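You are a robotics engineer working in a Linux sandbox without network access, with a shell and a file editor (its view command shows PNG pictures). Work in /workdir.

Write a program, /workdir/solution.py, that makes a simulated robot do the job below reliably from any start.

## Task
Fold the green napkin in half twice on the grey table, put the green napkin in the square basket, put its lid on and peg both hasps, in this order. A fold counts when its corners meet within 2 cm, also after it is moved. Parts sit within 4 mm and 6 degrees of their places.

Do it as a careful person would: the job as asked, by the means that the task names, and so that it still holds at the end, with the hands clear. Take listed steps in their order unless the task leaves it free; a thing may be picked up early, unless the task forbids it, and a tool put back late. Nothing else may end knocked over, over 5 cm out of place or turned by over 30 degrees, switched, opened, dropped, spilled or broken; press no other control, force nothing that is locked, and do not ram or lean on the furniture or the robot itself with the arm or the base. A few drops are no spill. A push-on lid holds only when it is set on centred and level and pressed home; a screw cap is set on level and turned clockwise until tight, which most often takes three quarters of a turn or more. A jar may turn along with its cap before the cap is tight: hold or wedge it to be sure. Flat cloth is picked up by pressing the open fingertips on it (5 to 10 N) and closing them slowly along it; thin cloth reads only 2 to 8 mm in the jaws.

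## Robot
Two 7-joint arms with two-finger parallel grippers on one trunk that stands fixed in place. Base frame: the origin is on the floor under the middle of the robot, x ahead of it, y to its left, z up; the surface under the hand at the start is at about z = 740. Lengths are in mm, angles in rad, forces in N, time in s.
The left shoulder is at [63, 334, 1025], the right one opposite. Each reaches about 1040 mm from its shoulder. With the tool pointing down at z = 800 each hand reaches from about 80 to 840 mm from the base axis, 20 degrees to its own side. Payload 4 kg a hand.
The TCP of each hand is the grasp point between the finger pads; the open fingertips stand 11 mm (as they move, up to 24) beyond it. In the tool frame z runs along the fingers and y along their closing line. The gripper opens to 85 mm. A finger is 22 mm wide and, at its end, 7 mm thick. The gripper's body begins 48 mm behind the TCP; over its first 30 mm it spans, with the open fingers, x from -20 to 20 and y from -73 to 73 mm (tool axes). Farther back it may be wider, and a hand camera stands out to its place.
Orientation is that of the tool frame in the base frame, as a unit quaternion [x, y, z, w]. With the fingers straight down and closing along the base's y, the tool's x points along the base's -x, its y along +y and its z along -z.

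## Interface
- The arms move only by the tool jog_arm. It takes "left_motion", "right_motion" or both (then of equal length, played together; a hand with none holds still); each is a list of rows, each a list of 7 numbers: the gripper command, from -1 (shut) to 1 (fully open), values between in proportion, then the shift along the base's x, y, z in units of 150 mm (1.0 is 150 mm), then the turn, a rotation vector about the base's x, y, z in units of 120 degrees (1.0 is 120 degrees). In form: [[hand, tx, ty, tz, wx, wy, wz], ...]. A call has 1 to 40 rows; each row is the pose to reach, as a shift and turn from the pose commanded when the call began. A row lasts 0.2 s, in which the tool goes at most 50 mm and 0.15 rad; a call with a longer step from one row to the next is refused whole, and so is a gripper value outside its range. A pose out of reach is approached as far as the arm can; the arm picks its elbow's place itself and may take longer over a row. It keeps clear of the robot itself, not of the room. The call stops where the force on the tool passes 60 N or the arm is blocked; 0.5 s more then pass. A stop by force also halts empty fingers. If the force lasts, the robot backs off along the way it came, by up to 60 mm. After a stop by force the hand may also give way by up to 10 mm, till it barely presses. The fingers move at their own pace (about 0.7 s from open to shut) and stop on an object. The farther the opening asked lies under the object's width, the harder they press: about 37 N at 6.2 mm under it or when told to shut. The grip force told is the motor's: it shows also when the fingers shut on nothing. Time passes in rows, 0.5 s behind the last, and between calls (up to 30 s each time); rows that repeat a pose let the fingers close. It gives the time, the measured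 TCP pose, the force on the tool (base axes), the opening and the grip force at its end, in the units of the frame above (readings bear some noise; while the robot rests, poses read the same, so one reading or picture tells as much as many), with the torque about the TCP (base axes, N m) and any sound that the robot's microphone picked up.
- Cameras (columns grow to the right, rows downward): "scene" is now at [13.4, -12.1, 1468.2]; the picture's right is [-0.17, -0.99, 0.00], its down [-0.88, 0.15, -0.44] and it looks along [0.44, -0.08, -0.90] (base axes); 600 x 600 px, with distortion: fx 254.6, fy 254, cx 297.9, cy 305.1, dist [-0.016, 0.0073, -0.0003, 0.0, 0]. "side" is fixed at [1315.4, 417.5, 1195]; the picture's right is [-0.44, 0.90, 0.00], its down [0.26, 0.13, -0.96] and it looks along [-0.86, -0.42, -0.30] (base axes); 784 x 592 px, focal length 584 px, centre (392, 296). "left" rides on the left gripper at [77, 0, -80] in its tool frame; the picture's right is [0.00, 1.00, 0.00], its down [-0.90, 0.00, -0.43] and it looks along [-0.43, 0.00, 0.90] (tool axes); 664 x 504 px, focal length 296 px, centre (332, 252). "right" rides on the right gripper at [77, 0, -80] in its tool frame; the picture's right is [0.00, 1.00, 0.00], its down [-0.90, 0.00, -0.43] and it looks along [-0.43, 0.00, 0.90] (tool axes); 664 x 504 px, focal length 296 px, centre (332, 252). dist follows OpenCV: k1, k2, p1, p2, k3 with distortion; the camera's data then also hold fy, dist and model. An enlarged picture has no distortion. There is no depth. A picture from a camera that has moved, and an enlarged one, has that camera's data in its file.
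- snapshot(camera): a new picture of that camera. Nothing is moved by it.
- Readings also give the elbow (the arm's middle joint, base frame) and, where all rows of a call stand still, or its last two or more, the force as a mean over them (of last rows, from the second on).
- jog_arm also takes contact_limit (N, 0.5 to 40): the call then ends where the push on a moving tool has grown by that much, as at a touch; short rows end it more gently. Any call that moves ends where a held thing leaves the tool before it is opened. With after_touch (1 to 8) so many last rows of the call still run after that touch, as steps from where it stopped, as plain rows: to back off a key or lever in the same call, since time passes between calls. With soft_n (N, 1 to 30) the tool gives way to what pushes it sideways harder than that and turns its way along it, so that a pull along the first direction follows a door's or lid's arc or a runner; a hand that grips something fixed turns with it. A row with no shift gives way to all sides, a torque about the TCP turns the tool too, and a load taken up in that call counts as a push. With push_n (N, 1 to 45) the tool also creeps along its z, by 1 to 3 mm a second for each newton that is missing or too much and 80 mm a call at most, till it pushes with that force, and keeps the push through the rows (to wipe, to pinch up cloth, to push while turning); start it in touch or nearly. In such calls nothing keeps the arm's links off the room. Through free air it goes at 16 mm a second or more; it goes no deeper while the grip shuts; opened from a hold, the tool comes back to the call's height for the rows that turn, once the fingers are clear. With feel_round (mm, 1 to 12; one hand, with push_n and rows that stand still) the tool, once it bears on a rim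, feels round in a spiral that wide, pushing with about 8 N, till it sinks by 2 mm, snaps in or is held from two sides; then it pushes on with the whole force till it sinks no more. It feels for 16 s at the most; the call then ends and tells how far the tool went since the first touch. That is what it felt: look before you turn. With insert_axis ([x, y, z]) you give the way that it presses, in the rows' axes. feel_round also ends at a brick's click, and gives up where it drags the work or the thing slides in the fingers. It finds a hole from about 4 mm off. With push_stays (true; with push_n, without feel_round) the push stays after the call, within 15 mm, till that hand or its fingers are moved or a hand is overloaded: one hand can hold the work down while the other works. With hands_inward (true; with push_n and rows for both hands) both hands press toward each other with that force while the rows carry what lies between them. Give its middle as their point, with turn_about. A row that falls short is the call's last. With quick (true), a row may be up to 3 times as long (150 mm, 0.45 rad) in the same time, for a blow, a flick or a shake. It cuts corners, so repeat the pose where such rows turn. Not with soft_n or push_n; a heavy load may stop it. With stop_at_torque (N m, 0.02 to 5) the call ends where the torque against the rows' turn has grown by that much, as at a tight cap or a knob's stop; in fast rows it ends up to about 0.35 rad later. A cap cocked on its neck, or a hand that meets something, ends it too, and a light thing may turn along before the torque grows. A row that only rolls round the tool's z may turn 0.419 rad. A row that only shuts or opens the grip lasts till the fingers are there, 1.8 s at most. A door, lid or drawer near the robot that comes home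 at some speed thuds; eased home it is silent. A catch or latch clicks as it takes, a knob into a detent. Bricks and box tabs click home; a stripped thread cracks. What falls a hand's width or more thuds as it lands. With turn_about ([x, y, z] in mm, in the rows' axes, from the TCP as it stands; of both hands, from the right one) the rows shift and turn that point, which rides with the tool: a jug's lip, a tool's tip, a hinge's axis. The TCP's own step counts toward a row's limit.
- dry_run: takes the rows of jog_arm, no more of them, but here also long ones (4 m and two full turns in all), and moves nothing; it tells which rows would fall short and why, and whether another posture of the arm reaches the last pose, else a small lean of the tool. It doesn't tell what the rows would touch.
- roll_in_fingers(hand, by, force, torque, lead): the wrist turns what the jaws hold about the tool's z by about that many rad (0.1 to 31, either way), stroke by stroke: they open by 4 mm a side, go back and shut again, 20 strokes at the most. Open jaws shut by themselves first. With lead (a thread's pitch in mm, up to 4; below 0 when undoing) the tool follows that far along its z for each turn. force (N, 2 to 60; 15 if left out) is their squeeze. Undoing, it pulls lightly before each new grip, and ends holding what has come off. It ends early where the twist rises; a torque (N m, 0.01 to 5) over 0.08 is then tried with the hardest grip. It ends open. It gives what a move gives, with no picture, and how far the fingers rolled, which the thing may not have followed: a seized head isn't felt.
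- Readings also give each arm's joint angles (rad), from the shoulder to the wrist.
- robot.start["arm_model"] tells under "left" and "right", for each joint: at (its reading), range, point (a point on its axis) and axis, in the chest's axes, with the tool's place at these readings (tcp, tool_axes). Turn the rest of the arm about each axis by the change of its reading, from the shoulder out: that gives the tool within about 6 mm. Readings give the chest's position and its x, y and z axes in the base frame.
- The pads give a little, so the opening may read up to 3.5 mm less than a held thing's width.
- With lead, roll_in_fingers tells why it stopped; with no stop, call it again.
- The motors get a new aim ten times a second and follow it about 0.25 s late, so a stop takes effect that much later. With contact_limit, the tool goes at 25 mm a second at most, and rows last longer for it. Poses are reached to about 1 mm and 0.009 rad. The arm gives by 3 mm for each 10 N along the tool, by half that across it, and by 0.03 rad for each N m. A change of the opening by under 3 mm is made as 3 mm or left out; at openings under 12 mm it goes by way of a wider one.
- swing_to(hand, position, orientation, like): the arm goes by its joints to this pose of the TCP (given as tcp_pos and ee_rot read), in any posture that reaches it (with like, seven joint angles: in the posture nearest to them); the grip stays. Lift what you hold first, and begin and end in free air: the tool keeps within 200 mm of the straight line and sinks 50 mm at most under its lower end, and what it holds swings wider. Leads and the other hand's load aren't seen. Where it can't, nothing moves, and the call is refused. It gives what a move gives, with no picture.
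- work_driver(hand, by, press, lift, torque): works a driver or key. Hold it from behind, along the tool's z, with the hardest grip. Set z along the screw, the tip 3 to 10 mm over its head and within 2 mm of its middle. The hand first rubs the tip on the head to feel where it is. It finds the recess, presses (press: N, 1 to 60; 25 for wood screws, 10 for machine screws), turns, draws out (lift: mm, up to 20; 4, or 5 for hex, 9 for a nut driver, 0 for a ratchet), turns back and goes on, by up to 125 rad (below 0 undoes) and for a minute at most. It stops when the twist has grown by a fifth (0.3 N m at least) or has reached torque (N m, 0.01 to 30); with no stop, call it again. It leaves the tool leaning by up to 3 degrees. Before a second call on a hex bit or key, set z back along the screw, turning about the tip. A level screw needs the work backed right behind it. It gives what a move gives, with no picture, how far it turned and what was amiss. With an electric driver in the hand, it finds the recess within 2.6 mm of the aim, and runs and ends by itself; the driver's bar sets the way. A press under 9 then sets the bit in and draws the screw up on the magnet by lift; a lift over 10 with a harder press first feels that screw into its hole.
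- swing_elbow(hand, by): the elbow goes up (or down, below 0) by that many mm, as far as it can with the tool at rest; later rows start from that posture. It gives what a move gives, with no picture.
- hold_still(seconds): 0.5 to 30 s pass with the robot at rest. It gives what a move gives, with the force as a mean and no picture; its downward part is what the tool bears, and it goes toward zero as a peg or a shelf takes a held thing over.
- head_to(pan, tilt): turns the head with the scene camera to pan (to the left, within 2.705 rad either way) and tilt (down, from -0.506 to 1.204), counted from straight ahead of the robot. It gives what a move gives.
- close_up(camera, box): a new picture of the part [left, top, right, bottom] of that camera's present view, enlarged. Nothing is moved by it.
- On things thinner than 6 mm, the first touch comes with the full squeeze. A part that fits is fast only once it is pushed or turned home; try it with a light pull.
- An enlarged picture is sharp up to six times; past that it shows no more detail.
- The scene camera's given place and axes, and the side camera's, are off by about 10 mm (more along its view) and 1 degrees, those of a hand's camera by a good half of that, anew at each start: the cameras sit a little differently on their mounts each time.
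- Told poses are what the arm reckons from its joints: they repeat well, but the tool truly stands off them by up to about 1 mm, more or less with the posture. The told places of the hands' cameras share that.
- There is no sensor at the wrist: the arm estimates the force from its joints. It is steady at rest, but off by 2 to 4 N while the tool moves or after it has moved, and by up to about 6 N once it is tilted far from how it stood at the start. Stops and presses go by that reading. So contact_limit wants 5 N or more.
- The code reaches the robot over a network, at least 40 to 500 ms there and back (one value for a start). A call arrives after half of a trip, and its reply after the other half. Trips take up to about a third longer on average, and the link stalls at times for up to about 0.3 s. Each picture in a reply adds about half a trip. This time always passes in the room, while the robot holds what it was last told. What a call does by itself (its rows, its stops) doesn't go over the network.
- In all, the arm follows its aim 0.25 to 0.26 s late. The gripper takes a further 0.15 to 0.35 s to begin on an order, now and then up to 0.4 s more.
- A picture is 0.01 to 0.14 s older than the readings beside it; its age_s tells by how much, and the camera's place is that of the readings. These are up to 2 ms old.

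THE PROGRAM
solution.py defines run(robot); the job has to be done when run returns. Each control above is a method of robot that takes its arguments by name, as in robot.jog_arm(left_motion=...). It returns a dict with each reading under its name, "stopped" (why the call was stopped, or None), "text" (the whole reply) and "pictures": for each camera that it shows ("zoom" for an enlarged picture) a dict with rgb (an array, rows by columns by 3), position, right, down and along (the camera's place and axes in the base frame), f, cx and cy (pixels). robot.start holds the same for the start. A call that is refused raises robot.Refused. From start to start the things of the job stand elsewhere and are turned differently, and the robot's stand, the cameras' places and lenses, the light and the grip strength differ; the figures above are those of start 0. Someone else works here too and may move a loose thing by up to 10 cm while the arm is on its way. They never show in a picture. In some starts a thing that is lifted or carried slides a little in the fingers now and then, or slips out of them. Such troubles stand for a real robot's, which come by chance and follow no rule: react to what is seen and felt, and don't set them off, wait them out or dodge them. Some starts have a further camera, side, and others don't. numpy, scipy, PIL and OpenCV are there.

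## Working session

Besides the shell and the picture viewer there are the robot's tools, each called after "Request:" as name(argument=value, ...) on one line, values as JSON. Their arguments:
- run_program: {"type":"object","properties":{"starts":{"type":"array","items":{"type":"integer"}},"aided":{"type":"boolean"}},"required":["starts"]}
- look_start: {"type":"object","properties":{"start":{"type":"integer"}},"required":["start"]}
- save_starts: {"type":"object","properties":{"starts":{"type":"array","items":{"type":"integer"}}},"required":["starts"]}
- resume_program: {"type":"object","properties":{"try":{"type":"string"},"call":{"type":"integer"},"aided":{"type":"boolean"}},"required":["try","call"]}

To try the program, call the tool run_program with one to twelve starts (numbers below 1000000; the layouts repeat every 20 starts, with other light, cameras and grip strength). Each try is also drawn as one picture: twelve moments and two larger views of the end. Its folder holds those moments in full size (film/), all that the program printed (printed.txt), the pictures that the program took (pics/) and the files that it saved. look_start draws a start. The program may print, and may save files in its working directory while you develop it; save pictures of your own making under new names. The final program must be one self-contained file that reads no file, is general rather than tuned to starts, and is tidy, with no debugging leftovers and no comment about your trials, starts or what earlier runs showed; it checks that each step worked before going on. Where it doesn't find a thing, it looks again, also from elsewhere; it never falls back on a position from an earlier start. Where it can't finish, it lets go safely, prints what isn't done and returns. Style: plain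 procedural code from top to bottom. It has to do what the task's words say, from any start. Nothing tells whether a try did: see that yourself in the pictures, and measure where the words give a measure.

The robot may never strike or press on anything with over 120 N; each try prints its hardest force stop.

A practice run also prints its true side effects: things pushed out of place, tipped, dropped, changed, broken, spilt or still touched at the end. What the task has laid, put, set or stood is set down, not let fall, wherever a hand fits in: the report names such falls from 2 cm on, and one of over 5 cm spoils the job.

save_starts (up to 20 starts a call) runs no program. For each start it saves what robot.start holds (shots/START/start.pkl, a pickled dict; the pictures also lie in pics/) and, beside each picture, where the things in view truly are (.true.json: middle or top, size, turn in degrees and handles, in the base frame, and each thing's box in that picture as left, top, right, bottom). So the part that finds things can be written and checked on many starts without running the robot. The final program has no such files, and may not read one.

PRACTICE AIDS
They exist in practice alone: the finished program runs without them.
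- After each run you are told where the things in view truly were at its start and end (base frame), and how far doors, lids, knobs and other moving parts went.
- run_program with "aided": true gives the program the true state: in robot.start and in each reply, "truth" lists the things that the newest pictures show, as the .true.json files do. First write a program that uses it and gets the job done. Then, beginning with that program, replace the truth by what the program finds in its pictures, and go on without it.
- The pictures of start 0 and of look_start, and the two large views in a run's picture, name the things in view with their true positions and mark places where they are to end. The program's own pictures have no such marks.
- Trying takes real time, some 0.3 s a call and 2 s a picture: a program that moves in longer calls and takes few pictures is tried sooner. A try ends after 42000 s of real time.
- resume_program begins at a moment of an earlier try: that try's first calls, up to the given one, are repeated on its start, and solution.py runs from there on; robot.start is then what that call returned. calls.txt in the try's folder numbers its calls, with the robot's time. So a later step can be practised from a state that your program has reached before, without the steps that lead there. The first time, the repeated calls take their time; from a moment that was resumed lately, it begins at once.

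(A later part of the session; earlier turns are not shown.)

```bash
cd /workdir; cat prog/e_fold.py
```

```text
# ---------------------------------------------------------------- folding the napkin and stowing it

def in_basket(u, v):
    """The place u ahead of the basket's middle and v to its left, along its walls."""
    centre, yaw = scene["basket"]
    return centre + (u, v) @ axes_of(nearest(yaw, 0, np.pi / 2))


def fold_across(robot, middles):
    """Lifts the napkin by the middles of its side edges and lays it down doubled, the fold nearest. Gives the hold."""
    across = unit(heading(middles[3] - middles[1]))
    hold = two_hands(middles[3] - 19 * across, middles[1] + 19 * across)
    if not pinch(robot, hold, 52):
        return None
    see(robot, '1shut')  #D
    end, run = np.array([np.clip(in_basket(0, 345)[0] - 45, 430, 540), scene["lane"]]), V['run']
    carry(robot, [poses_of(hold, 770), poses_of(hold, 840)])
    bring(robot, hold, 840, end + (run, 0), np.pi / 2, 930, (-V['lean0'], 0))
    hold["span"] += 2
    see(robot, '1hang')  #D
    path = ((run - 5, 914, V['lean0']), (180, 890, max(V['lean0'], 0.1)), (85, 825, 0.35), (0, 753, V['lean1']))
    carry(robot, [poses_of(hold, z, (-lean, 0), middle=end + (x, 0)) for x, z, lean in path], speed=200)
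    hold["middle"] = end
    if not holds_cloth(hold):
        let_go(robot, hold)
        return None
    return hold


def roll(robot, pivot, radius, angles):
    """The right hand carries its end of the fold round the fold's middle: from the right, low over the cloth, to the left."""
    poses = []
    for angle in angles:
        ray = np.array([np.sin(angle) * np.cos(V['tilt']), -np.cos(angle), np.sin(angle) * np.sin(V['tilt'])])
        down = np.array([np.tan(V['lean1']), 0, -1])
        down -= (down @ ray) * ray
        down /= length(down)
        poses.append(pose("right", at(pivot + np.array(V['off']) * angle / np.pi, 786) + radius * ray + 33 * down, Rotation.from_matrix(np.c_[ray, np.cross(down, ray), down])))
    move(robot, cloth=True, speed=200, right=poses)


def fold_twice(robot, corners, middles, pattern, slack):
    """Makes both folds, the second only if the corners meet after the first. Gives how many were made."""
    set_order(corners)  #D
    middles = middles - V['bias'] / 2 * unit(lie_of(corners))
    hold = fold_across(robot, middles)
    if hold is None:
        return 0
    pivot, radius = hold["middle"] - (20, 0), hold["span"] / 2
    expected = hold["middle"] + (159 + V['bias'] / 2, (corners[0] - middles[[1, 3]].mean(0)) @ unit(heading(middles[3] - middles[1])))
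    set_free(robot, "left")
    move(robot, left=[pose("left", at(pivot + (130, 330), 940), tool(0, (0, 0.45))) + (85,)])
    pic = photo(robot, "left")
    under, contrast = on_pattern(pic, expected, 0, CORNERS[0] * NAPKIN / 2, pattern, TABLE_Z + 4)
    rims = patches(cloth_in(pic, expected, 120, TABLE_Z + 3), expected)
    beyond = rims[0].max(0) - under if rims else np.full(2, np.inf)
    log('FOLD1 under', J(under), 'off', J(under - expected), 'beyond', J(beyond), 'contrast %.2f' % contrast, truth('napkin'))  #D
    if contrast < 0.06 or length(under - expected) > 14 + slack or not -5 < beyond.min() <= beyond.max() < 17 + slack:
        set_free(robot, "right")
        return 1
    roll(robot, pivot, radius, np.linspace(0, np.pi + V['over'], 25)[1:])
    set_free(robot, "right")
    move(robot, right=[pose("right", at(tip_of("right") - (0, 70, 0), 900), facing("right"))])
    return 2


def corners_meet(pic, rim, ahead, pattern, level, slack):
    """Whether the outline is that of the folded packet, with no layer standing out far beyond the top one's corner."""
    outline = corners_of(rim, ahead)
    lie = lie_of(outline)
    top, contrast = on_pattern(pic, outline[0] - 8 * unit(lie + np.pi / 4), lie + np.pi, CORNERS[2] * NAPKIN / 2, pattern, level + 7)
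    share, near = area(rim) / (NAPKIN / 2) ** 2, rim[length(rim - top) < 50]
    log('PACKET share %.2f contrast %.2f' % (share, contrast), 'top', J(top), 'lie %.2f' % lie, 'tip %.0f' % inside(rim, top), 'beyond', J(((near - top) @ axes_of(lie).T).max(0)) if len(near) else None, meet(lie))  #D
    if not 0.8 < share < 1.25 or contrast < 0.06 or inside(rim, top) < -8 - slack:
        return False
    return length(((near - top) @ axes_of(lie).T).max(0)) < 18 + slack


def slide(robot, hand, outline, goal, ahead, level):
    """Presses lightly on the packet's middle, and so slides it to goal and turns its far edge toward ahead."""
    centre, turn = outline.mean(0), nearest(ahead - lie_of(outline), 0, 2 * np.pi)
    hold = one_hand(hand, centre, (bearing(hand, centre) + bearing(hand, goal) - turn) / 2)
    top = level + 10 - shortening(85)
    if not carry(robot, [poses_of(hold, top + z, width=85) for z in (90, 30, 0)]):
        shares = np.linspace(0, 1, int(max(abs(turn) / 0.1, length(goal - centre) / 15)) + 2)
        poses = [poses_of(hold, top, middle=centre + s * (goal - centre), line=hold["line"] + s * turn)[hand] for s in np.r_[0, 0, 0, shares, 1]]
        play(robot, {hand: [(pos - poses[0][0] + where(hand), rot, 85) for pos, rot, _ in poses]}, cloth=True, push_n=6)
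    rep('SLID', [hand])  #D
    stroke(robot, hold, [(z * UP, 85) for z in (20, 45, 90)])


def scoop(robot, rim, outline, depth):
    """Takes all four layers at the packet's closed corner: one finger pins them while the other raises the corner against it."""
    inward = unit(heading(outline[0] - outline[2]))
    pinned = outline[2] + (((rim - outline[2]) @ inward).min() + depth) * inward
    hold = one_hand("right", pinned, heading(inward) - np.pi / 2)

    def at_opening(width):
        return poses_of(hold, TABLE_Z - shortening(width), middle=pinned - width / 2 * inward)["right"][:2]

    wide = depth + 12
    first, rot = at_opening(wide)
    if not move(robot, right=[(first + z * UP, rot, wide) for z in (80, 40, 4)]):
        widths = np.r_[[wide] * 4, np.arange(wide, 7, -4), 4, 0, 0, 0]
        rows = [(at_opening(max(width, 4))[0] - first + where("right"), rot, order) for width, order in zip(widths, np.r_[widths[1:], 0])]
        play(robot, {"right": rows}, cloth=True, push_n=8)
        if gap("right") > 9:
            note(robot.hold_still(seconds=1))
    rep('SCOOP %d' % depth, ['right'])  #D
    hold["middle"] = tip_of("right")[:2]
    if 1.8 < gap("right") < 15:
        return hold
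    let_go(robot, hold)
    return None


def haul(robot, hold):
    """Draws the packet corner first over the middle of the basket's left wall, and lays that corner down by the right wall."""
    trail = 110
    first, last = unit(hold["line"] - np.pi / 2), in_basket(0, 0) - in_basket(0, 1)
    start, gate = hold["middle"] - trail * first, in_basket(0, 235 + trail)
    knots = np.array([start, start + first * length(gate - start) / 4, gate - last * length(gate - start) / 4, gate])
    steps, tail = [poses_of(hold, 765)], start
    for s in np.linspace(0, 1, 21)[1:]:
        tail = np.array([(1 - s) ** 3, 3 * s * (1 - s) ** 2, 3 * s * s * (1 - s), s ** 3]) @ knots
        way = heading(np.array([(1 - s) ** 2, 2 * s * (1 - s), s * s]) @ np.diff(knots, axis=0))
        steps.append(poses_of(hold, 765 + 10 * s ** 4, middle=tail + trail * unit(way), line=way + np.pi / 2))
    see(robot, 'Tshut')  #D
    for v, z, lean in ((190, 812, 0), (140, 822, 0), (80, 822, 0), (20, 815, 0), (-35, 805, 0), (-70, 790, 0.15), (-86, 768, 0.3)):
        way = unit(heading(in_basket(0, v) - tail))
        tail = in_basket(0, v) - trail * way
        steps.append(poses_of(hold, z, -lean * way, middle=in_basket(0, v), line=heading(way) + np.pi / 2))
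    if not carry(robot, steps[:-1], speed=150):
        carry(robot, steps[-1:], contact_limit=8)
    rep('HAULED', ['right'])  #D
    stroke(robot, hold, [(at(way * w / 2, 0), w) for w in (14, 20, 20, 20)] + [(at(way * 10, z), 20) for z in (25, 50, 80, 120)])


def look_into_basket(robot):
    """A picture from above, and the outline of the cloth that lies in the basket or over its wall (else None)."""
    pic = locate(robot, "right", "basket", RIM_Z, 2) or photo(robot, "right")
    centre = scene["basket"][0]
    rims = patches(cloth_in(pic, centre, 200, TABLE_Z + 10), centre)
    return pic, rims[0] if rims and area(rims[0]) > 0.05 * NAPKIN ** 2 and inside(rims[0], centre) > -75 else None


def lies_well(robot, pattern, slack):
    """Turns the packet square in the basket and tells if it then lies inside with its corners together."""
    for turn in (np.pi / 4, 0, 0):
        pic, rim = look_into_basket(robot)
        if rim is None:
            return False
        ahead = heading(in_basket(1, 0) - in_basket(0, 0))
        outline = corners_of(rim, ahead + turn)
        room = min(inside(outlines(scene["basket"])[0], point) for point in rim[::5])
        log('INSIDE room %.0f lie %.2f' % (room, lie_of(outline) - ahead), J(outline.mean(0) - in_basket(0, 0)), meet(lie_of(outline)))  #D
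        if not turn and room > 12:
            break
        if length(outline.mean(0) - in_basket(0, 0)) > 45:
            return False
        slide(robot, "right", outline, in_basket(0, 0), ahead, TABLE_Z + 5)
    else:
        return False
    return corners_meet(pic, rim, ahead, pattern, TABLE_Z + 5, slack) and not V.pop('force', 0)


def fetch_out(robot):
    """Takes the napkin, if it is in the basket, by its top layer and draws it out on the table."""
    step_aside(robot, "left")
    for inset in (38, 53, 68, 30):
        rim = look_into_basket(robot)[1]
        if rim is None:
            return
        spots = [in_basket(u, v) for u in range(-45, 46, 9) for v in range(-45, 46, 9)]
        spot = max(spots, key=lambda spot: min(inside(rim, spot), inset) + 0.1 * spot.sum())
        hold = one_hand("right", spot, nearest(scene["basket"][1], 0, np.pi / 2))
        if pinch(robot, hold, 50, TABLE_Z + 7):
            hold["middle"] = spot + (-40, 60)
            carry(robot, [poses_of(hold, 900, middle=spot), poses_of(hold, 1120)])
            draw_out(robot, hold, -1, 1120)
            return
    raise Failed("the napkin lies badly in the basket and could not be taken out")


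def stow_packet(robot, pattern, slack):
    """Puts the packet in the basket and tells if it lies there with its corners together. If not, it is pulled open on the table."""
    for depth in V['depth'], V['depth'] + 5, V['depth'] + 10, 45, None:
        locate_basket(robot)
        rim, views = survey(robot, 85)
        outline = corners_of(rim)
        if not (depth and inside(outlines(scene["basket"])[0], outline[2]) < -80 and corners_meet(views["left"], rim, 0, pattern, TABLE_Z, slack + 8)):
            break
        move(robot, left=[pose("left", at((540, scene["lane"] + 300), 1000), tool(0, (0, 0.5)))])
        hold = scoop(robot, rim, outline, depth)
        if not hold:
            continue
        haul(robot, hold)
        if lies_well(robot, pattern, slack):
            return True
        if now['t'] > V['limit'] - 200: return True  #D
        fetch_out(robot)
        clear_lane(robot)
        return False
    plan = tip_hold(rim, unit(np.pi / 4), (45, 85))
    if plan:
        spread(robot, *plan)
    return False


def stow_napkin(robot):
    """Folds the napkin and puts it in the basket; begins again wherever its corners do not meet."""
    liking = None
    for attempt in range(7):
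        corners, middles, pattern = flatten(robot, liking)
        folds = fold_twice(robot, corners, middles, pattern, attempt)
        if folds == 2 and stow_packet(robot, pattern, attempt):
            return
        liking = toward((1, 0), 200 if folds == 1 else 0)
    raise Failed("the napkin's corners would not stay together")
```

```bash
cd /workdir; cat prog/f_shut.py; cat prog/dbg.py
```

```text
# ---------------------------------------------------------------- the lid and the pegs

def put_lid_on(robot):
    """The left hand brings the lid to where the right one reaches it, and that sets it on the basket."""
    for attempt in range(5):
        clear = np.vstack(outlines(scene["basket"]))[:, 1].max() + 175
        middle = np.array([max(scene["near"] + 170, 450), max(np.clip(scene["lane"] + 20, -50, 185), clear)])
        hand = "left" if scene["lid"][0][1] > middle[1] + 40 else "right"
        step_aside(robot, "right" if hand == "left" else "left")
        shift_lid(robot, hand, middle, scene["basket"][1], lambda lid: length(lid[0] - middle) < 40)
        step_aside(robot, "left")
        locate_basket(robot)
        centre, yaw = scene["basket"]
        if not locate(robot, "right", "lid", LID_Z, 3):
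            continue
        down = carry_lid(robot, "right", centre + min(attempt, 2) * unit(dice.uniform(-np.pi, np.pi)), yaw, SHUT_Z)
        if down and locate(robot, "right", "lid", SHUT_Z, 2):
            if length(scene["lid"][0] - centre) < 8 and abs(nearest(scene["lid"][1] - yaw, 0, np.pi)) < 0.05:
                return
    raise Failed("the lid would not sit on the basket")


def best_turn(point, lean, yaws):
    """Of these yaws the orientation, leaning toward its camera, with which the right hand best reaches a peg's head at point."""
    parts = np.array([[0, 32, 5], [0, -32, 5], [0, 55, -35], [0, -55, -35], [20, 73, -70], [20, -73, -70], [-20, 73, -70], [-20, -73, -70], [105, 0, -85]])
    options = []
    for yaw in yaws:
        rot, twist = tool(yaw, lean * unit(yaw)), abs(nearest(yaw - bearing("right", point), 0, 2 * np.pi))
        room = min(max(-inside(outlines(scene["lid"])[0], part[:2]), 5 * (part[2] - SHUT_Z)) for part in point + rot.apply(parts))
        if twist < 2.5 and room > 4 and all(reaches("right", point + z * UP - 15 * rot.apply(UP), rot) for z in (0, 50)):
            options.append((twist - min(room, 25) / 10, rot))
    return min(options, key=lambda option: option[0])[1] if options else None


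def peg_plan(head, shank, goal):
    """The orientations in which to take a peg and to set it upright at goal; shank is the way a lying peg points, else None."""
    round_about = np.arange(-np.pi, np.pi, 0.15)
    for lean in (0, 0.15, -0.15, 0.3, -0.3, 0.45, -0.45) if shank is None else (-0.85, -0.7, -0.95):
        take = best_turn(head, lean, round_about if shank is None else [shank])
        put = best_turn(goal, lean if shank is None else lean + 1.38, round_about)
        if take is not None and put is not None:
            return take, put
    return None


def take_peg(robot, head, rot, lying):
    """Grips a peg by its head. Gives the TCP's place from the head in the tool's axes, or None."""
    offset = np.array([4, 0, -17] if lying else [0, 0, -15])
    move(robot, right=[pose("right", at(head, 850), rot) + (45,), (head + rot.apply(offset) + 32 * UP, rot)])
    stopped = move(robot, contact_limit=6, right=[(head + rot.apply(offset),)])
    if not stopped or length(where("right") - head - rot.apply(offset)) < 5:
        offset = rot.inv().apply(where("right") - head)
        move(robot, right=[(None, None, 0)])
        rep('peg', ['right'])  #D
        if 19 < gap("right") < 26:
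            return offset
    move(robot, right=[(None, None, 45), (where("right") + 70 * UP,)])
    return None


def carry_peg(robot, goal, rot, offset):
    """Carries the held peg clear of the lid and its knob, and lowers its head to goal. Tells if it got there."""
    above = where("right") + (SHUT_Z + 70 - where("right")[2] + 30) * UP
    aim = goal + rot.apply(offset)
    move(robot, right=[(above,), (at(aim, above[2]), rot), (aim + 33 * UP,)])
    see(robot, 'overhole', 'right')  #D
    return gap("right") > 15 and set_down(robot, "right", aim[:2], aim[2] + 4)


def peg_hasp(robot, hole, spot):
    """Takes the peg that is near spot and puts it in the hole; if it doesn't go in, it is set back on the table.

    A peg that lies so that the hand can't set it upright is only laid down anew, a better way round.
    """
    level = SHUT_Z if inside(outlines(scene["lid"])[0], spot) > 0 else TABLE_Z
    for _ in range(3):
        pic = look_down(robot, "right", spot, level + 190, bearing("right", spot))
        seen = pegs_in(pic, spot, 110, level + 25)
        if not seen:
            return
        spot, shank = min(seen, key=lambda peg: length(peg[0] - spot))
        if length(spot - pic["position"][:2]) < 25:
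            break
    lying = length(shank) > 23
    head = at(spot, level + (11.5 if lying else 32))
    head[:2] = on_plane(pic, project(pic, at(spot, level + 25)[None]), head[2])[0]
    log('PEG', J(head, 1), 'shank', J(shank), 'cam', J(pic['position']), truth('peg'))  #D
    goal, spare = at(hole, SHUT_Z + 9), np.array([max(scene["near"] + 150, 440), scene["basket"][0][1] + 270])
    plan = peg_plan(head, heading(shank) if lying else None, goal)
    if plan is None and lying:
        goal, take = at(spare, TABLE_Z + 11.5), pose("right", head, tool(nearest(heading(shank), bearing("right", head), np.pi)))[1]
        plan = take, Rotation.from_euler("z", bearing("right", spare) - np.pi / 2 - heading(shank)) * take
    if plan is None:
        raise Failed("a peg or its hasp is out of reach")
    offset = take_peg(robot, head, plan[0], lying)
    if offset is None:
        return
    if V.get('drop'): return drop_peg(robot, spare)  #D
    if not carry_peg(robot, goal, plan[1], offset) and gap("right") > 15 and goal[2] > RIM_Z:
        carry_peg(robot, at(spare, TABLE_Z + 32), plan[1], offset)
    move(robot, right=[(None, None, 40), (where("right") - 40 * facing("right").apply(UP) + 30 * UP,)])


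def peg_hasps(robot):
    for tries_left in range(10, -1, -1):
        pic = locate(robot, "right", "lid", SHUT_Z)
        if pic is None:
            raise Failed("the lid no longer sits on the basket")
        scene["basket"] = scene["lid"]
        heads = [head for head, _ in pegs_in(pic, scene["lid"][0], 200, SHUT_Z + 12)]
        empty = [hole for hole in holes() if all(length(head - hole) > 6 for head in heads)]
        log('EMPTY', J(empty, 1), 'heads', J(heads, 1), truth('peg'))  #D
        if not empty:
            return
        if not tries_left:
            raise Failed("a peg would not go into its hasp")
        hole = min(empty, key=lambda hole: length(hole - SHOULDER["right"][:2]))
        peg_hasp(robot, hole, min(loose_pegs(robot, 1), key=lambda peg: length(peg - SHOULDER["right"][:2])))


def withdraw(robot):
    """Sets down whatever is held, opens the hands and lifts them clear."""
    for hand in HANDS:
        if grip[hand] < 5:
            move(robot, cloth=True, contact_limit=6, **{hand: [(at(where(hand), TABLE_Z + TIP + 2),)]})
            move(robot, **{hand: [(None, None, 45)]})
        move(robot, **{hand: [pose(hand, at(tip_of(hand), max(tip_of(hand)[2], 1000)), facing(hand)) + (max(grip[hand], 45),)]})


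def run(robot):
    note(robot.start)
    begin(robot)  #D
    steps = [("folding the napkin and putting it in the basket", stow_napkin), ("putting the lid on", put_lid_on), ("pegging the hasps", peg_hasps)]
    try:
        for hand in HANDS:
            stand_ready(robot, hand)
        calibrate(robot)
        clear_lane(robot)
        if V.get('nocloth'): steps.pop(0)  #D
        if V.get("nolid"): del steps[1:]  #D
        while steps:
            steps[0][1](robot)
            log('DONE', steps[0][0], 't=%.0f' % now['t'])  #D
            steps.pop(0)
    except (Failed, robot.Refused) as reason:
        print(f"Stopped: {reason}. Not done: {', '.join(name for name, _ in steps)}.")
        log('FAILED', reason)  #D
    withdraw(robot)


import time, pickle
LOG = open('log.txt', 'w'); T0 = time.time(); NPIC = [0]; TAG = ['']; V = {}
def log(*a): print('%4.0f' % now['t'], *a, file=LOG, flush=True)
def J(a, n=0): return str((np.round(np.array(a, float), n) if n else np.round(np.array(a, float)).astype(int)).tolist()).replace(' ', '')
def truth(name):
    T = [t for t in now.get('truth', []) if t['name'] in ('green ' + name, 'plaited ' + name, 'basket ' + name)]
    return 'T ' + ' '.join(J(t['own_corners']) + ' top%d' % (t['top_z'] - 740) if name == 'napkin' else J(t['centre']) + ' %d/%d' % (nearest(t['yaw'] + 90, 0, 180), t['tilt']) for t in T)
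def meet(lie=0):
    T = [t for t in now.get('truth', []) if t['name'] == 'green napkin']
    if not T: return ''
    c = np.array(T[0]['own_corners'], float); d = length(c[:, None] - c).max(); d2 = length(c[:, None, :2] - c[:, :2]).max()
    if 'order' in V: c = c[V['order']]
    return 'MEET %.0f/%.0f D%s CBA ' % (d, d2, J(c[0])) + ' '.join(J([*(axes_of(lie) @ (p - c[0])[:2]), p[2] - c[0][2]]) for p in c[1:])
def set_order(corners):
    T = [t for t in now.get('truth', []) if t['name'] == 'green napkin']
    if T: V['order'] = [int(length(np.array(T[0]['own_corners'])[:, :2] - corners[i]).argmin()) for i in (3, 0, 1, 2)]
def rep(tag, hands=HANDS):
    log(tag, 'wall=%.0f' % (time.time() - T0), ' | '.join('%s %s F%s w%.1f g%.0f q7 %.1f' % (h[0], J(where(h), 1), J(now[h + '_contact_force']), gap(h), now[h + '_grasp_force'], now[h + '_joint angles'][6]) for h in hands))
def keep(pic, hand):
    NPIC[0] += 1; name = 'p%02d_%s_%s' % (NPIC[0], hand, TAG[0] or __import__('sys')._getframe(2).f_code.co_name); TAG[0] = ''
    cv2.imwrite(name + '.jpg', pic['rgb'][..., ::-1], [1, 95])
    pickle.dump((dict(corrected({k: v for k, v in pic.items() if k != 'rgb'}, camera[hand]['error']), white=camera[hand]['white']), dict(now), dict(scene)), open(name + '.pkl', 'wb'))
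def see(robot, tag, hand='right'):
    if 'truth' not in robot.start: return
    TAG[0] = tag; photo(robot, hand); log('##', tag, 'p%d' % NPIC[0], '%.1f/%.1f' % (gap('left'), gap('right')), truth('peg' if 'hole' in tag else 'napkin'))
def short(state, stopped, options):
    for h in state:
        e = length(where(h) - state[h][0]), (facing(h) * state[h][1].inv()).magnitude()
        if not stopped and (e[0] > 9 or e[1] > 0.05) and 'push_n' not in options: log('SHORT', h, np.round(e, 2), J(state[h][0]), now[h + '_joint angles'], __import__('sys')._getframe(2).f_code.co_name)
LAYOUTS = {0: [413, -354, 1079, 376, 18, 1059, 13, -12, 1468], 1: [478, -259, 996, 441, 132, 1071, 14, -8, 1472], 2: [470, -561, 1019, 376, 0, 1042, 3, -18, 1466], 3: [498, -382, 1021, 535, 97, 1003, 27, -9, 1486], 4: [519, -430, 1044, 454, 75, 1024, 10, -3, 1469], 5: [508, -530, 1034, 376, 10, 992, 28, -19, 1490], 6: [480, -518, 1078, 374, 41, 1059, 18, -14, 1477], 7: [492, -569, 1017, 376, -10, 1035, 20, -22, 1481], 8: [461, -473, 1084, 375, 21, 1009, 18, -15, 1477], 9: [420, -345, 1087, 541, 48, 1092, 22, -10, 1481], 10: [500, -373, 1010, 455, 67, 1073, 9, -16, 1470], 11: [472, -270, 1027, 520, 159, 1024, 10, -10, 1470], 12: [496, -223, 1001, 525, 142, 1033, 24, -6, 1482], 13: [472, -344, 1054, 375, 28, 1035, 15, -9, 1474], 14: [469, -370, 1079, 376, 27, 1017, 9, -13, 1470], 15: [434, -327, 1078, 376, 18, 1005, 16, -11, 1475], 16: [490, -236, 993, 502, 209, 1035, 10, -1, 1468], 17: [462, -286, 1014, 436, 146, 1094, 6, -4, 1466], 18: [486, -243, 1025, 436, 145, 1094, 15, -3, 1474], 19: [407, -477, 1099, 543, -27, 1060, 26, -7, 1486], 20: [474, -410, 1015, 458, 44, 1000, 13, -16, 1473], 24: [464, -284, 1082, 457, 56, 1012, 26, -5, 1485], 26: [483, -404, 1053, 375, -28, 1098, 9, -12, 1470], 28: [463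, -423, 1014, 454, 76, 1031, 11, -14, 1471], 29: [466, -281, 1046, 450, 97, 1098, 20, -11, 1478], 30: [481, -356, 1016, 536, 86, 1002, 20, -16, 1478], 32: [526, -263, 992, 437, 143, 1077, 18, -3, 1476], 33: [432, -329, 1053, 374, 42, 1045, 21, -11, 1480], 44: [532, -348, 991, 452, 84, 1062, 22, -6, 1480], 46: [416, -352, 1078, 457, 49, 1002, 12, -16, 1473], 49: [430, -332, 1078, 454, 72, 1047, 18, -8, 1477], 53: [467, -277, 1016, 374, 41, 1016, 35, -10, 1498], 64: [517, -355, 1005, 528, 128, 1005, 26, -6, 1485], 66: [469, -428, 993, 376, 5, 1012, 16, -17, 1476], 69: [472, -413, 1056, 531, 116, 993, 25, -7, 1483], 84: [437, -324, 1082, 539, 74, 1090, 21, -5, 1479], 86: [451, -435, 1067, 542, 40, 1096, 20, -17, 1480], 89: [465, -281, 1070, 374, 35, 1033, 25, -9, 1484]}
def begin(robot):
    v = np.array(list(robot.start['right_tcp_pos']) + list(robot.start['left_tcp_pos']) + list(robot.start['pictures']['scene']['position']))
    k = min(LAYOUTS, key=lambda k: np.abs(v - LAYOUTS[k]).sum())
    V.update(variant(k)); log('layout', k, V)
def drop_peg(robot, spare):
    dx, dy, yaw = V.pop('drop'); rot = tool(yaw, 0.9 * unit(yaw + np.pi * (abs(yaw) < 1)))
    move(robot, right=[(at(where('right'), 900),), pose('right', at(spare + (dx, dy), 880), rot), pose('right', at(spare + (dx, dy), 800), rot), (None, None, 45), (None,), pose('right', at(spare + (dx, dy), 900), rot)])
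    log('DROPPED')
```

```bash
cd /workdir; cat tools/lg.sh; cat tools/ed.py; W=230 tools/lg.sh 071 "PACKET|FOLD1|INSIDE" 4 24 1 9 64 10 17 15 8; for s in 4 24 1 9 64 10 17 15 8; do grep FLAT runs/071_start$s/log.txt | tail -1; done
```

```text
#!/bin/bash
# lg.sh run pattern starts... : compact log lines
r=$1; p=$2; shift 2
for s in "$@"; do echo "== $s"; grep -E "$p" runs/${r}_start$s/log.txt | sed -E 's/,74[012]\]/]/g; s/stopped stopped in row [0-9]+ /STOP /; s/; the commanded.*//; s/wall=[0-9]+ //' | cut -c1-${W:-175}; done
def sub(f,a,b,n=1):
    s=open('/workdir/prog/'+f).read(); assert s.count(a)>=1,(f,a); open('/workdir/prog/'+f,'w').write(s.replace(a,b) if n==0 else s.replace(a,b,n))
def between(f,a,b,new):
    s=open('/workdir/prog/'+f).read(); i=s.index(a); j=s.index(b,i) if b else len(s); open('/workdir/prog/'+f,'w').write(s[:i]+new+s[j:])
== 4
 265 FOLD1 under [698,273] off [-4,-1] beyond [2,2] contrast 0.09 T [[692,-88],[700,-86,743],[699,271,745],[697,266,743]] top26
 284 PACKET share 1.03 contrast 0.11 top [706,272] lie -0.02 tip -3 beyond [4,5] MEET 13/12 D[695,268] CBA [2,6,1] [2,4,2] [12,0,5]
 308 INSIDE room -5 lie 0.61 [25,-13] MEET 9/6 D[636,-175,746] CBA [0,4,2] [-1,6,7] [-2,3,7]
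 317 INSIDE room 27 lie 0.01 [1,-1] MEET 8/7 D[668,-204,748] CBA [-1,5,2] [-1,7,3] [0,2,6]
 317 PACKET share 1.00 contrast 0.12 top [668,-202] lie -0.10 tip 1 beyond [2,6] MEET 8/7 D[668,-204,748] CBA [-1,5,2] [-1,7,3] [0,2,6]
== 24
 309 FOLD1 under [698,274] off [-3,1] beyond [3,1] contrast 0.09 T [[698,-84],[701,-83,744],[697,274,746],[699,269,745]] top26
 331 PACKET share 1.03 contrast 0.10 top [706,273] lie -0.01 tip -3 beyond [6,4] MEET 17/16 D[696,273] CBA [-2,4,1] [2,1,1] [12,-4,5]
 360 INSIDE room -1 lie 0.67 [16,-5] MEET 12/7 D[617,-167,756] CBA [-4,3,8] [-2,1,12] [1,-3,9]
 371 INSIDE room 26 lie 0.01 [1,0] MEET 10/8 D[669,-200,749] CBA [-4,6,1] [-2,6,2] [-1,-2,6]
 371 PACKET share 0.99 contrast 0.12 top [668,-201] lie -0.10 tip 1 beyond [2,7] MEET 10/8 D[669,-200,749] CBA [-4,6,1] [-2,6,2] [-1,-2,6]
== 1
 241 FOLD1 under [638,251] off [-4,2] beyond [5,2] contrast 0.11 T [[638,254,743],[632,253],[638,-102],[633,-97]] top29
 260 PACKET share 1.02 contrast 0.12 top [640,246] lie 0.01 tip -3 beyond [7,9] MEET 21/20 D[631,254] CBA [6,2,1] [1,-5,4] [16,-12,5]
 287 INSIDE room -1 lie 0.59 [20,-9] MEET 9/7 D[604,-162,746] CBA [1,2,1] [-6,2,5] [-1,-1,9]
 296 INSIDE room 17 lie 0.12 [2,-3] MEET 8/7 D[638,-173,746] CBA [1,2,1] [-5,0,5] [1,-1,6]
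 296 PACKET share 1.00 contrast 0.13 top [636,-175] lie 0.25 tip 0 beyond [5,4] MEET 8/7 D[638,-173,746] CBA [1,2,1] [-5,0,5] [1,-1,6]
== 9
 145 FOLD1 under [669,230] off [-4,2] beyond [3,2] contrast 0.11 T [[670,-128],[669,-122,744],[668,226,748],[670,223,747]] top25
 164 PACKET share 1.00 contrast 0.12 top [673,230] lie -0.00 tip -2 beyond [5,2] MEET 15/15 D[669,226] CBA [-4,4,1] [-2,3,1] [11,3,2]
 190 INSIDE room -7 lie 0.63 [25,-5] MEET 9/8 D[619,-174,750] CBA [-4,3,1] [-7,4,1] [-2,1,8]
 200 INSIDE room 18 lie 0.10 [4,-2] MEET 8/8 D[655,-194,749] CBA [-4,3,1] [-6,4,1] [1,2,2]
 200 PACKET share 1.01 contrast 0.13 top [653,-194] lie 0.16 tip 2 beyond [4,5] MEET 8/8 D[655,-194,749] CBA [-4,3,1] [-6,4,1] [1,2,2]
== 64
 200 FOLD1 under [697,274] off [-5,1] beyond [3,2] contrast 0.11 T [[700,-86],[700,-84,744],[699,271,747],[698,267,745]] top27
 219 PACKET share 1.04 contrast 0.12 top [701,274] lie 0.02 tip -3 beyond [6,4] MEET 14/14 D[695,271] CBA [0,4,2] [2,1,2] [13,0,5]
 244 INSIDE room -4 lie 0.61 [19,-14] MEET 10/10 D[631,-176,749] CBA [-2,5,1] [-4,9,1] [-3,9,3]
 253 INSIDE room 25 lie 0.03 [2,-1] MEET 10/10 D[670,-203,749] CBA [-2,4,1] [-5,9,1] [-4,7,4]
 253 PACKET share 1.00 contrast 0.13 top [665,-198] lie -0.09 tip 3 beyond [6,5] MEET 10/10 D[670,-203,749] CBA [-2,4,1] [-5,9,1] [-4,7,4]
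== 10
 227 FOLD1 under [609,207] off [-3,0] beyond [1,3] contrast 0.11 T [[609,209,745],[608,209],[611,-146],[611,-144]] top26
 246 PACKET share 1.02 contrast 0.13 top [616,204] lie 0.01 tip -3 beyond [4,9] MEET 20/20 D[603,213] CBA [2,1,3] [4,-4,3] [17,-10,2]
 271 INSIDE room -1 lie 0.62 [23,-2] MEET 5/5 D[586,-209,753] CBA [-3,3,2] [-1,1,3] [1,0,3]
 281 INSIDE room 24 lie 0.03 [2,0] MEET 6/5 D[632,-223,746] CBA [-4,1,4] [-2,0,5] [1,-2,5]
 281 PACKET share 1.01 contrast 0.13 top [630,-226] lie 0.22 tip 2 beyond [5,5] MEET 6/5 D[632,-223,746] CBA [-4,1,4] [-2,0,5] [1,-2,5]
== 17
 198 FOLD1 under [628,273] off [-4,1] beyond [2,2] contrast 0.11 T [[628,-81],[630,-80,743],[631,275,746],[629,273,745]] top26
 220 PACKET share 1.00 contrast 0.12 top [632,270] lie 0.02 tip -3 beyond [3,6] MEET 12/12 D[627,277,743] CBA [1,2,1] [-1,-5,2] [9,-7,2]
 245 INSIDE room -7 lie 0.55 [22,-18] MEET 7/6 D[543,-158,749] CBA [0,3,2] [-5,4,2] [-3,4,3]
 254 INSIDE room 26 lie 0.02 [1,-2] MEET 6/6 D[573,-179,749] CBA [1,4,2] [-4,4,2] [-1,3,3]
 254 PACKET share 1.00 contrast 0.14 top [571,-178] lie -0.09 tip 1 beyond [4,4] MEET 6/6 D[573,-179,749] CBA [1,4,2] [-4,4,2] [-1,3,3]
== 15
 243 FOLD1 under [640,286] off [-4,3] beyond [2,3] contrast 0.11 T [[638,-63,749],[644,287,744],[641,285],[640,-70]] top26
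 266 PACKET share 1.02 contrast 0.12 top [644,283] lie 0.00 tip -4 beyond [5,9] MEET 19/18 D[637,288] CBA [2,4,1] [-2,4,2] [11,-8,8]
 290 INSIDE room -5 lie 0.60 [21,-11] MEET 14/9 D[536,-158,746] CBA [-2,1,10] [-9,3,7] [-3,-2,14]
 301 INSIDE room 27 lie 0.02 [0,0] MEET 13/9 D[571,-190,746] CBA [2,4,1] [-7,3,2] [-2,-2,11]
 301 PACKET share 1.00 contrast 0.13 top [568,-191] lie -0.14 tip 3 beyond [4,6] MEET 13/9 D[571,-190,746] CBA [2,4,1] [-7,3,2] [-2,-2,11]
== 8
 185 FOLD1 under [660,206] off [-3,1] beyond [4,3] contrast 0.11 T [[662,-152],[660,-149],[659,206],[663,205]] top26
 207 PACKET share 1.03 contrast 0.12 top [669,201] lie -0.02 tip -3 beyond [5,7] MEET 16/16 D[663,205] CBA [-4,2,0] [-3,-6,2] [8,-8,5]
 233 INSIDE room -6 lie 0.54 [24,-11] MEET 9/7 D[571,-221,746] CBA [-6,3,0] [-5,1,4] [-1,-1,6]
 243 INSIDE room 27 lie 0.02 [1,0] MEET 10/8 D[598,-250,746] CBA [-6,3,0] [-5,1,2] [0,-1,6]
 243 PACKET share 1.01 contrast 0.13 top [596,-251] lie -0.13 tip 1 beyond [3,5] MEET 10/8 D[598,-250,746] CBA [-6,3,0] [-5,1,2] [0,-1,6]
 242 FLAT missing [2,2,2,1,2,0,0,-1] sides [347,354,351,352] skew 6 [[691,274],[697,-80],[346,-87],[344,265]] [15,15]
 281 FLAT missing [3,-1,5,2,1,0,1,-1] sides [352,354,352,353] skew 2 [[645,287],[650,-67],[298,-74],[293,280]] [15,15]
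 212 FLAT missing [2,3,2,3,0,1,0,0] sides [351,344,344,350] skew 11 [[669,261],[666,-83],[322,-95],[317,255]] [-15,-15]
 118 FLAT missing [5,0,3,2,0,1,1,-1] sides [349,346,349,348] skew 7 [[679,237],[674,-109],[325,-110],[330,238]] [15,15]
 174 FLAT missing [3,2,1,2,3,-1,0,-1] sides [348,354,350,353] skew 1 [[689,275],[699,-79],[349,-88],[341,265]] [15,15]
 203 FLAT missing [0,0,0,0,0,0,0,0] sides [353,352,351,349] skew 6 [[663,208],[658,-144],[307,-143],[310,206]] [-15,-15]
 173 FLAT missing [0,0,6,2,0,0,2,0] sides [351,349,353,351] skew 2 [[611,286],[618,-64],[265,-71],[260,280]] [15,15]
 218 FLAT missing [-1,7,1,2,2,0,0,-1] sides [352,348,352,353] skew 0 [[621,285],[624,-63],[272,-69],[268,284]] [-15,15]
 153 FLAT missing [3,0,5,0,-2,1,2,-1] sides [349,350,351,353] skew 8 [[619,208],[618,-142],[267,-148],[269,205]] [15,15]
```

```bash
cd /workdir; cat tools/b.py; python tools/b.py 071; cat tools/dry.py
```

```text
import re,glob,sys
# per run: sequence of spread outcomes
for run in sys.argv[1:]:
  for d in sorted(glob.glob(f'/workdir/runs/{run}_*')):
    L=open(d+'/log.txt').read().split('\n'); out=[]; 
    for i,l in enumerate(L):
        if ' HOLD ' in l:
            two="'left', 'right')" in l.split('[')[0]; ah=float(l.split()[-1]); line=float(re.search(r'line (-?[\d.]+)',l)[1])
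            out.append((' ' if two else ' 1')+('A' if ah>0 else 'B')+('' if abs(line-1.57)<0.7 else 'l' if line<1 else 'r'))
        elif ' LAY ' in l: out.append('/'+l.split()[-1])
        elif ' SHAPE ' in l:
            a=float(re.search(r'area ([\d.]+)',l)[1]); 
            if ' FLAT ' in L[i+1]:
                m=list(map(int,re.search(r'missing \[([^\]]*)\]',L[i+1])[1].split(','))); sk=int(re.search(r'skew (-?\d+)',L[i+1])[1])
                out.append(':'+(''.join(n for n,x in zip(('FL','FR','NR','NL'),m[:4]) if x>9) or 'ok%d'%sk)+('e' if max(map(abs,m[4:]))>=8 else ''))
            else: out.append(':%d'%(a*100))
        elif 'FOLD1' in l: out.append(' FOLD@%s '%l.split()[0])
    print(d.split('/')[-1].replace('_start',':'),''.join(out))
071:0 :28 A/2:92 B/1:93 A/1:ok-6 Br/1:FR Br/2:90 A/1:ok-6e Bl/1:FR Br/0
071:1 :26 A/2:78 B/1:ok-13e Br/0:ok11 FOLD@241 
071:10 :28 A/2:81 Bl/0:94 Br/1:ok-7 Br/0:ok6 FOLD@227 
071:15 :31 Bl/2:59 Br/0:74 Br/1:FR Br/0:ok0:ok0 FOLD@243 
071:17 :24 A/2:91 B/1:FL Bl/0:ok1:ok2 FOLD@198 
071:20 :28 A/2:82 Bl/1:87 A/1:95 Br/1:FL Bl/2:NL A/0:95 B/2
071:24 :35 A/2:80 Bl/0:NL A/2:95 Br/0:FL Bl/2:ok3:ok2 FOLD@309 
071:4 :35 A/2:82 Bl/1:95 Br/2:FL Bl/2:NL A/2:ok7:ok6 FOLD@265 
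071:49 :31 A/2:74 Bl/1:NL A/0:FR Br/2:ok-7:ok-7 Br/0:FR Br/1:92 A/0
071:64 :35 A/2:79 Bl/1:NL A/2:ok1:ok1 FOLD@200 
071:8 :32 A:35 A/2:90 Bl/2:ok8 FOLD@185 
071:9 :31 A/0:78 Bl/0:ok7 FOLD@145 
"""Dry run with stubbed perception: finds plain errors and poses out of reach."""
import sys,os,json,traceback; sys.path.insert(0,'/workdir/tools')
import numpy as np, fake
os.makedirs('/tmp/dry',exist_ok=True); os.chdir('/tmp/dry')
src=open('/workdir/solution.py').read()
for k in (map(int,sys.argv[1:]) if len(sys.argv)>1 else range(20)):
    G={}; exec(compile(src,'solution.py','exec'),G); g=type('o',(),G)
    T=json.load(open(f'/workdir/shots/{k}/pics/000_scene.true.json'))['things']
    th=lambda n:[t for t in T if t['name']==n]
    W=dict(lid=(np.array(th('plaited lid')[0]['centre'][:2]),np.radians(th('plaited lid')[0]['yaw']+90)),basket=(np.array(th('plaited basket')[0]['centre'][:2]),np.radians(th('plaited basket')[0]['yaw']+90)),pegs=[np.array(t['centre'][:2]) for t in th('basket peg')],stage='flat')
    r=fake.Fake(k); r.start.pop('truth',None)
    def photo(robot,hand):
        rot=G['facing'](hand); return dict(rgb=np.zeros((504,664,3),np.uint8),position=G['where'](hand)+rot.apply([77,0,-80]),right=rot.apply([0,1,0]),down=rot.apply([-.9,0,-.43]),along=rot.apply([-.43,0,.9]),f=296,cx=332,cy=252,white=np.ones(3))
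    G['photo']=photo
    def find_plaited(robot,hand,top):
        G['look_down'](robot,hand,np.array([540,G['SIDE'][hand]*260]),1090); return W['lid' if hand=='left' else 'basket'][0]
    G['find_plaited']=find_plaited; G['mount_error']=lambda *a:np.zeros(6)
    G['plaited_in']=lambda pic,guess,top:((lambda t:(t[0],G['nearest'](t[1],0,np.pi)))(W['basket' if top==800 else 'lid']),238,1)
    G['knob_in']=lambda pic,guess,z:W['lid'][0]
    G['pegs_in']=lambda pic,c,half,z:[(p,np.array([5,0])) for p in W['pegs'] if np.abs(p-c).max()<half]
    cl=G['carry_lid']
    def carry_lid(robot,hand,xy,yaw,top):
        W['g']=25; W['z']=781; W['z2']=top+29; d=cl(robot,hand,xy,yaw,top); W['lid']=G['scene']['lid']; W['g']=3.2; W['z']=None; return d
    G['carry_lid']=carry_lid
    tp=G['take_peg']
    def take_peg(robot,head,rot,lying):
        W['g']=22; W['z']=None; W['i']=np.argmin([np.linalg.norm(p-head[:2]) for p in W['pegs']]); return tp(robot,head,rot,lying)
    G['take_peg']=take_peg
    cp=G['carry_peg']
    def carry_peg(robot,goal,rot,offset): W['pegs'][W['i']]=goal[:2]; return cp(robot,goal,rot,offset)
    G['carry_peg']=carry_peg
    ja=r.jog_arm
    def jog(**kw):
        o=ja(**kw)
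        for h in ('left','right'):
            r.st[h+'_gripper_width']=max(r.st[h+'_gripper_width'],W.get('g',3.2))
            if 'contact_limit' in kw and W.get('z') and h+'_motion' in kw:
                r.st[h+'_tcp_pos'][2]=W['z'] if kw[h+'_motion'][0][0]>-.9 else W['z2']
        return r.out()
    r.jog_arm=jog
    sq=lambda c,yaw,s:np.concatenate([np.linspace(a,b,200) for a,b in zip(G['rectangle'](c,yaw,s,s),np.roll(G['rectangle'](c,yaw,s,s),1,0))])
    N=[0]
    def survey(robot,aside=0.):
        c=np.array([480,G['scene']['lane']+aside]); G['move'](robot,**{h:[G['pose'](h,G['at'](c+(0,G['SIDE'][h]*130),1026),G['tool'](G['SIDE'][h]*np.pi/2))+(50,)] for h in G['HANDS']})
        v={h:photo(robot,h) for h in G['HANDS']}; N[0]+=1; lane=G['scene']['lane']
        if aside: return sq(*W["pk"],178),v
        if N[0]<3: return sq(np.array([480,lane]),0.3*N[0],300),v
        return sq(np.array([480,lane]),0.02,352),v
    G['survey']=survey
    G['on_pattern']=lambda pic,guess,*a:(np.array(guess,float),0.1)
    fa=G['fold_across']
    def fold_across(robot,m):
        h=fa(robot,m); W['pk']=(np.array([h['middle'][0]+70,G['scene']['lane']+88]),0); return h
    G['fold_across']=fold_across
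    sl=G['slide']
    def slide(robot,hand,outline,goal,ahead,level): sl(robot,hand,outline,goal,ahead,level); W['pk']=(goal,ahead)
    G['slide']=slide
    hl=G['haul']
    def haul(robot,hold): hl(robot,hold); W['pk']=(G['scene']['basket'][0],G['nearest'](G['scene']['basket'][1],0,np.pi/2)+np.pi/4)
    G['haul']=haul
    def cloth_in(pic,c,half,z):
        m=np.zeros((2*half+1,)*2,bool)
        if half==120: m[:124,:124]=1
        else: m=G['paint'](m.shape,[G['rectangle'](half,W['pk'][1],176,176)])
        return m
    G['cloth_in']=cloth_in
    rp=G['read_pattern']; E=[0]
    def read_pattern(v,c):
        a,b,p=rp(v,c); E[0]+=1
        if E[0]<=6: i=E[0]%4; a=a.copy(); a[i]+=10*G['CORNERS'][i]
        return a,b,p
    G['read_pattern']=read_pattern
    bg=G['begin']
    def begin(robot): bg(robot); G['V'].update(limit=9999,nolid=0,**eval(os.environ.get('V','{}')))
    G['begin']=begin
    try: G['run'](r)
    except Exception: traceback.print_exc()
    G['LOG'].close(); L=open('log.txt').read()
    seen=set(); bad=[b for b in r.bad if (b[0],b[1]) not in seen and not seen.add((b[0],b[1]))]
    print(k,'t=%.0f'%r.st['t'],'done',L.count('DONE'),'lane %.0f'%G['scene']['lane'],bad)
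```

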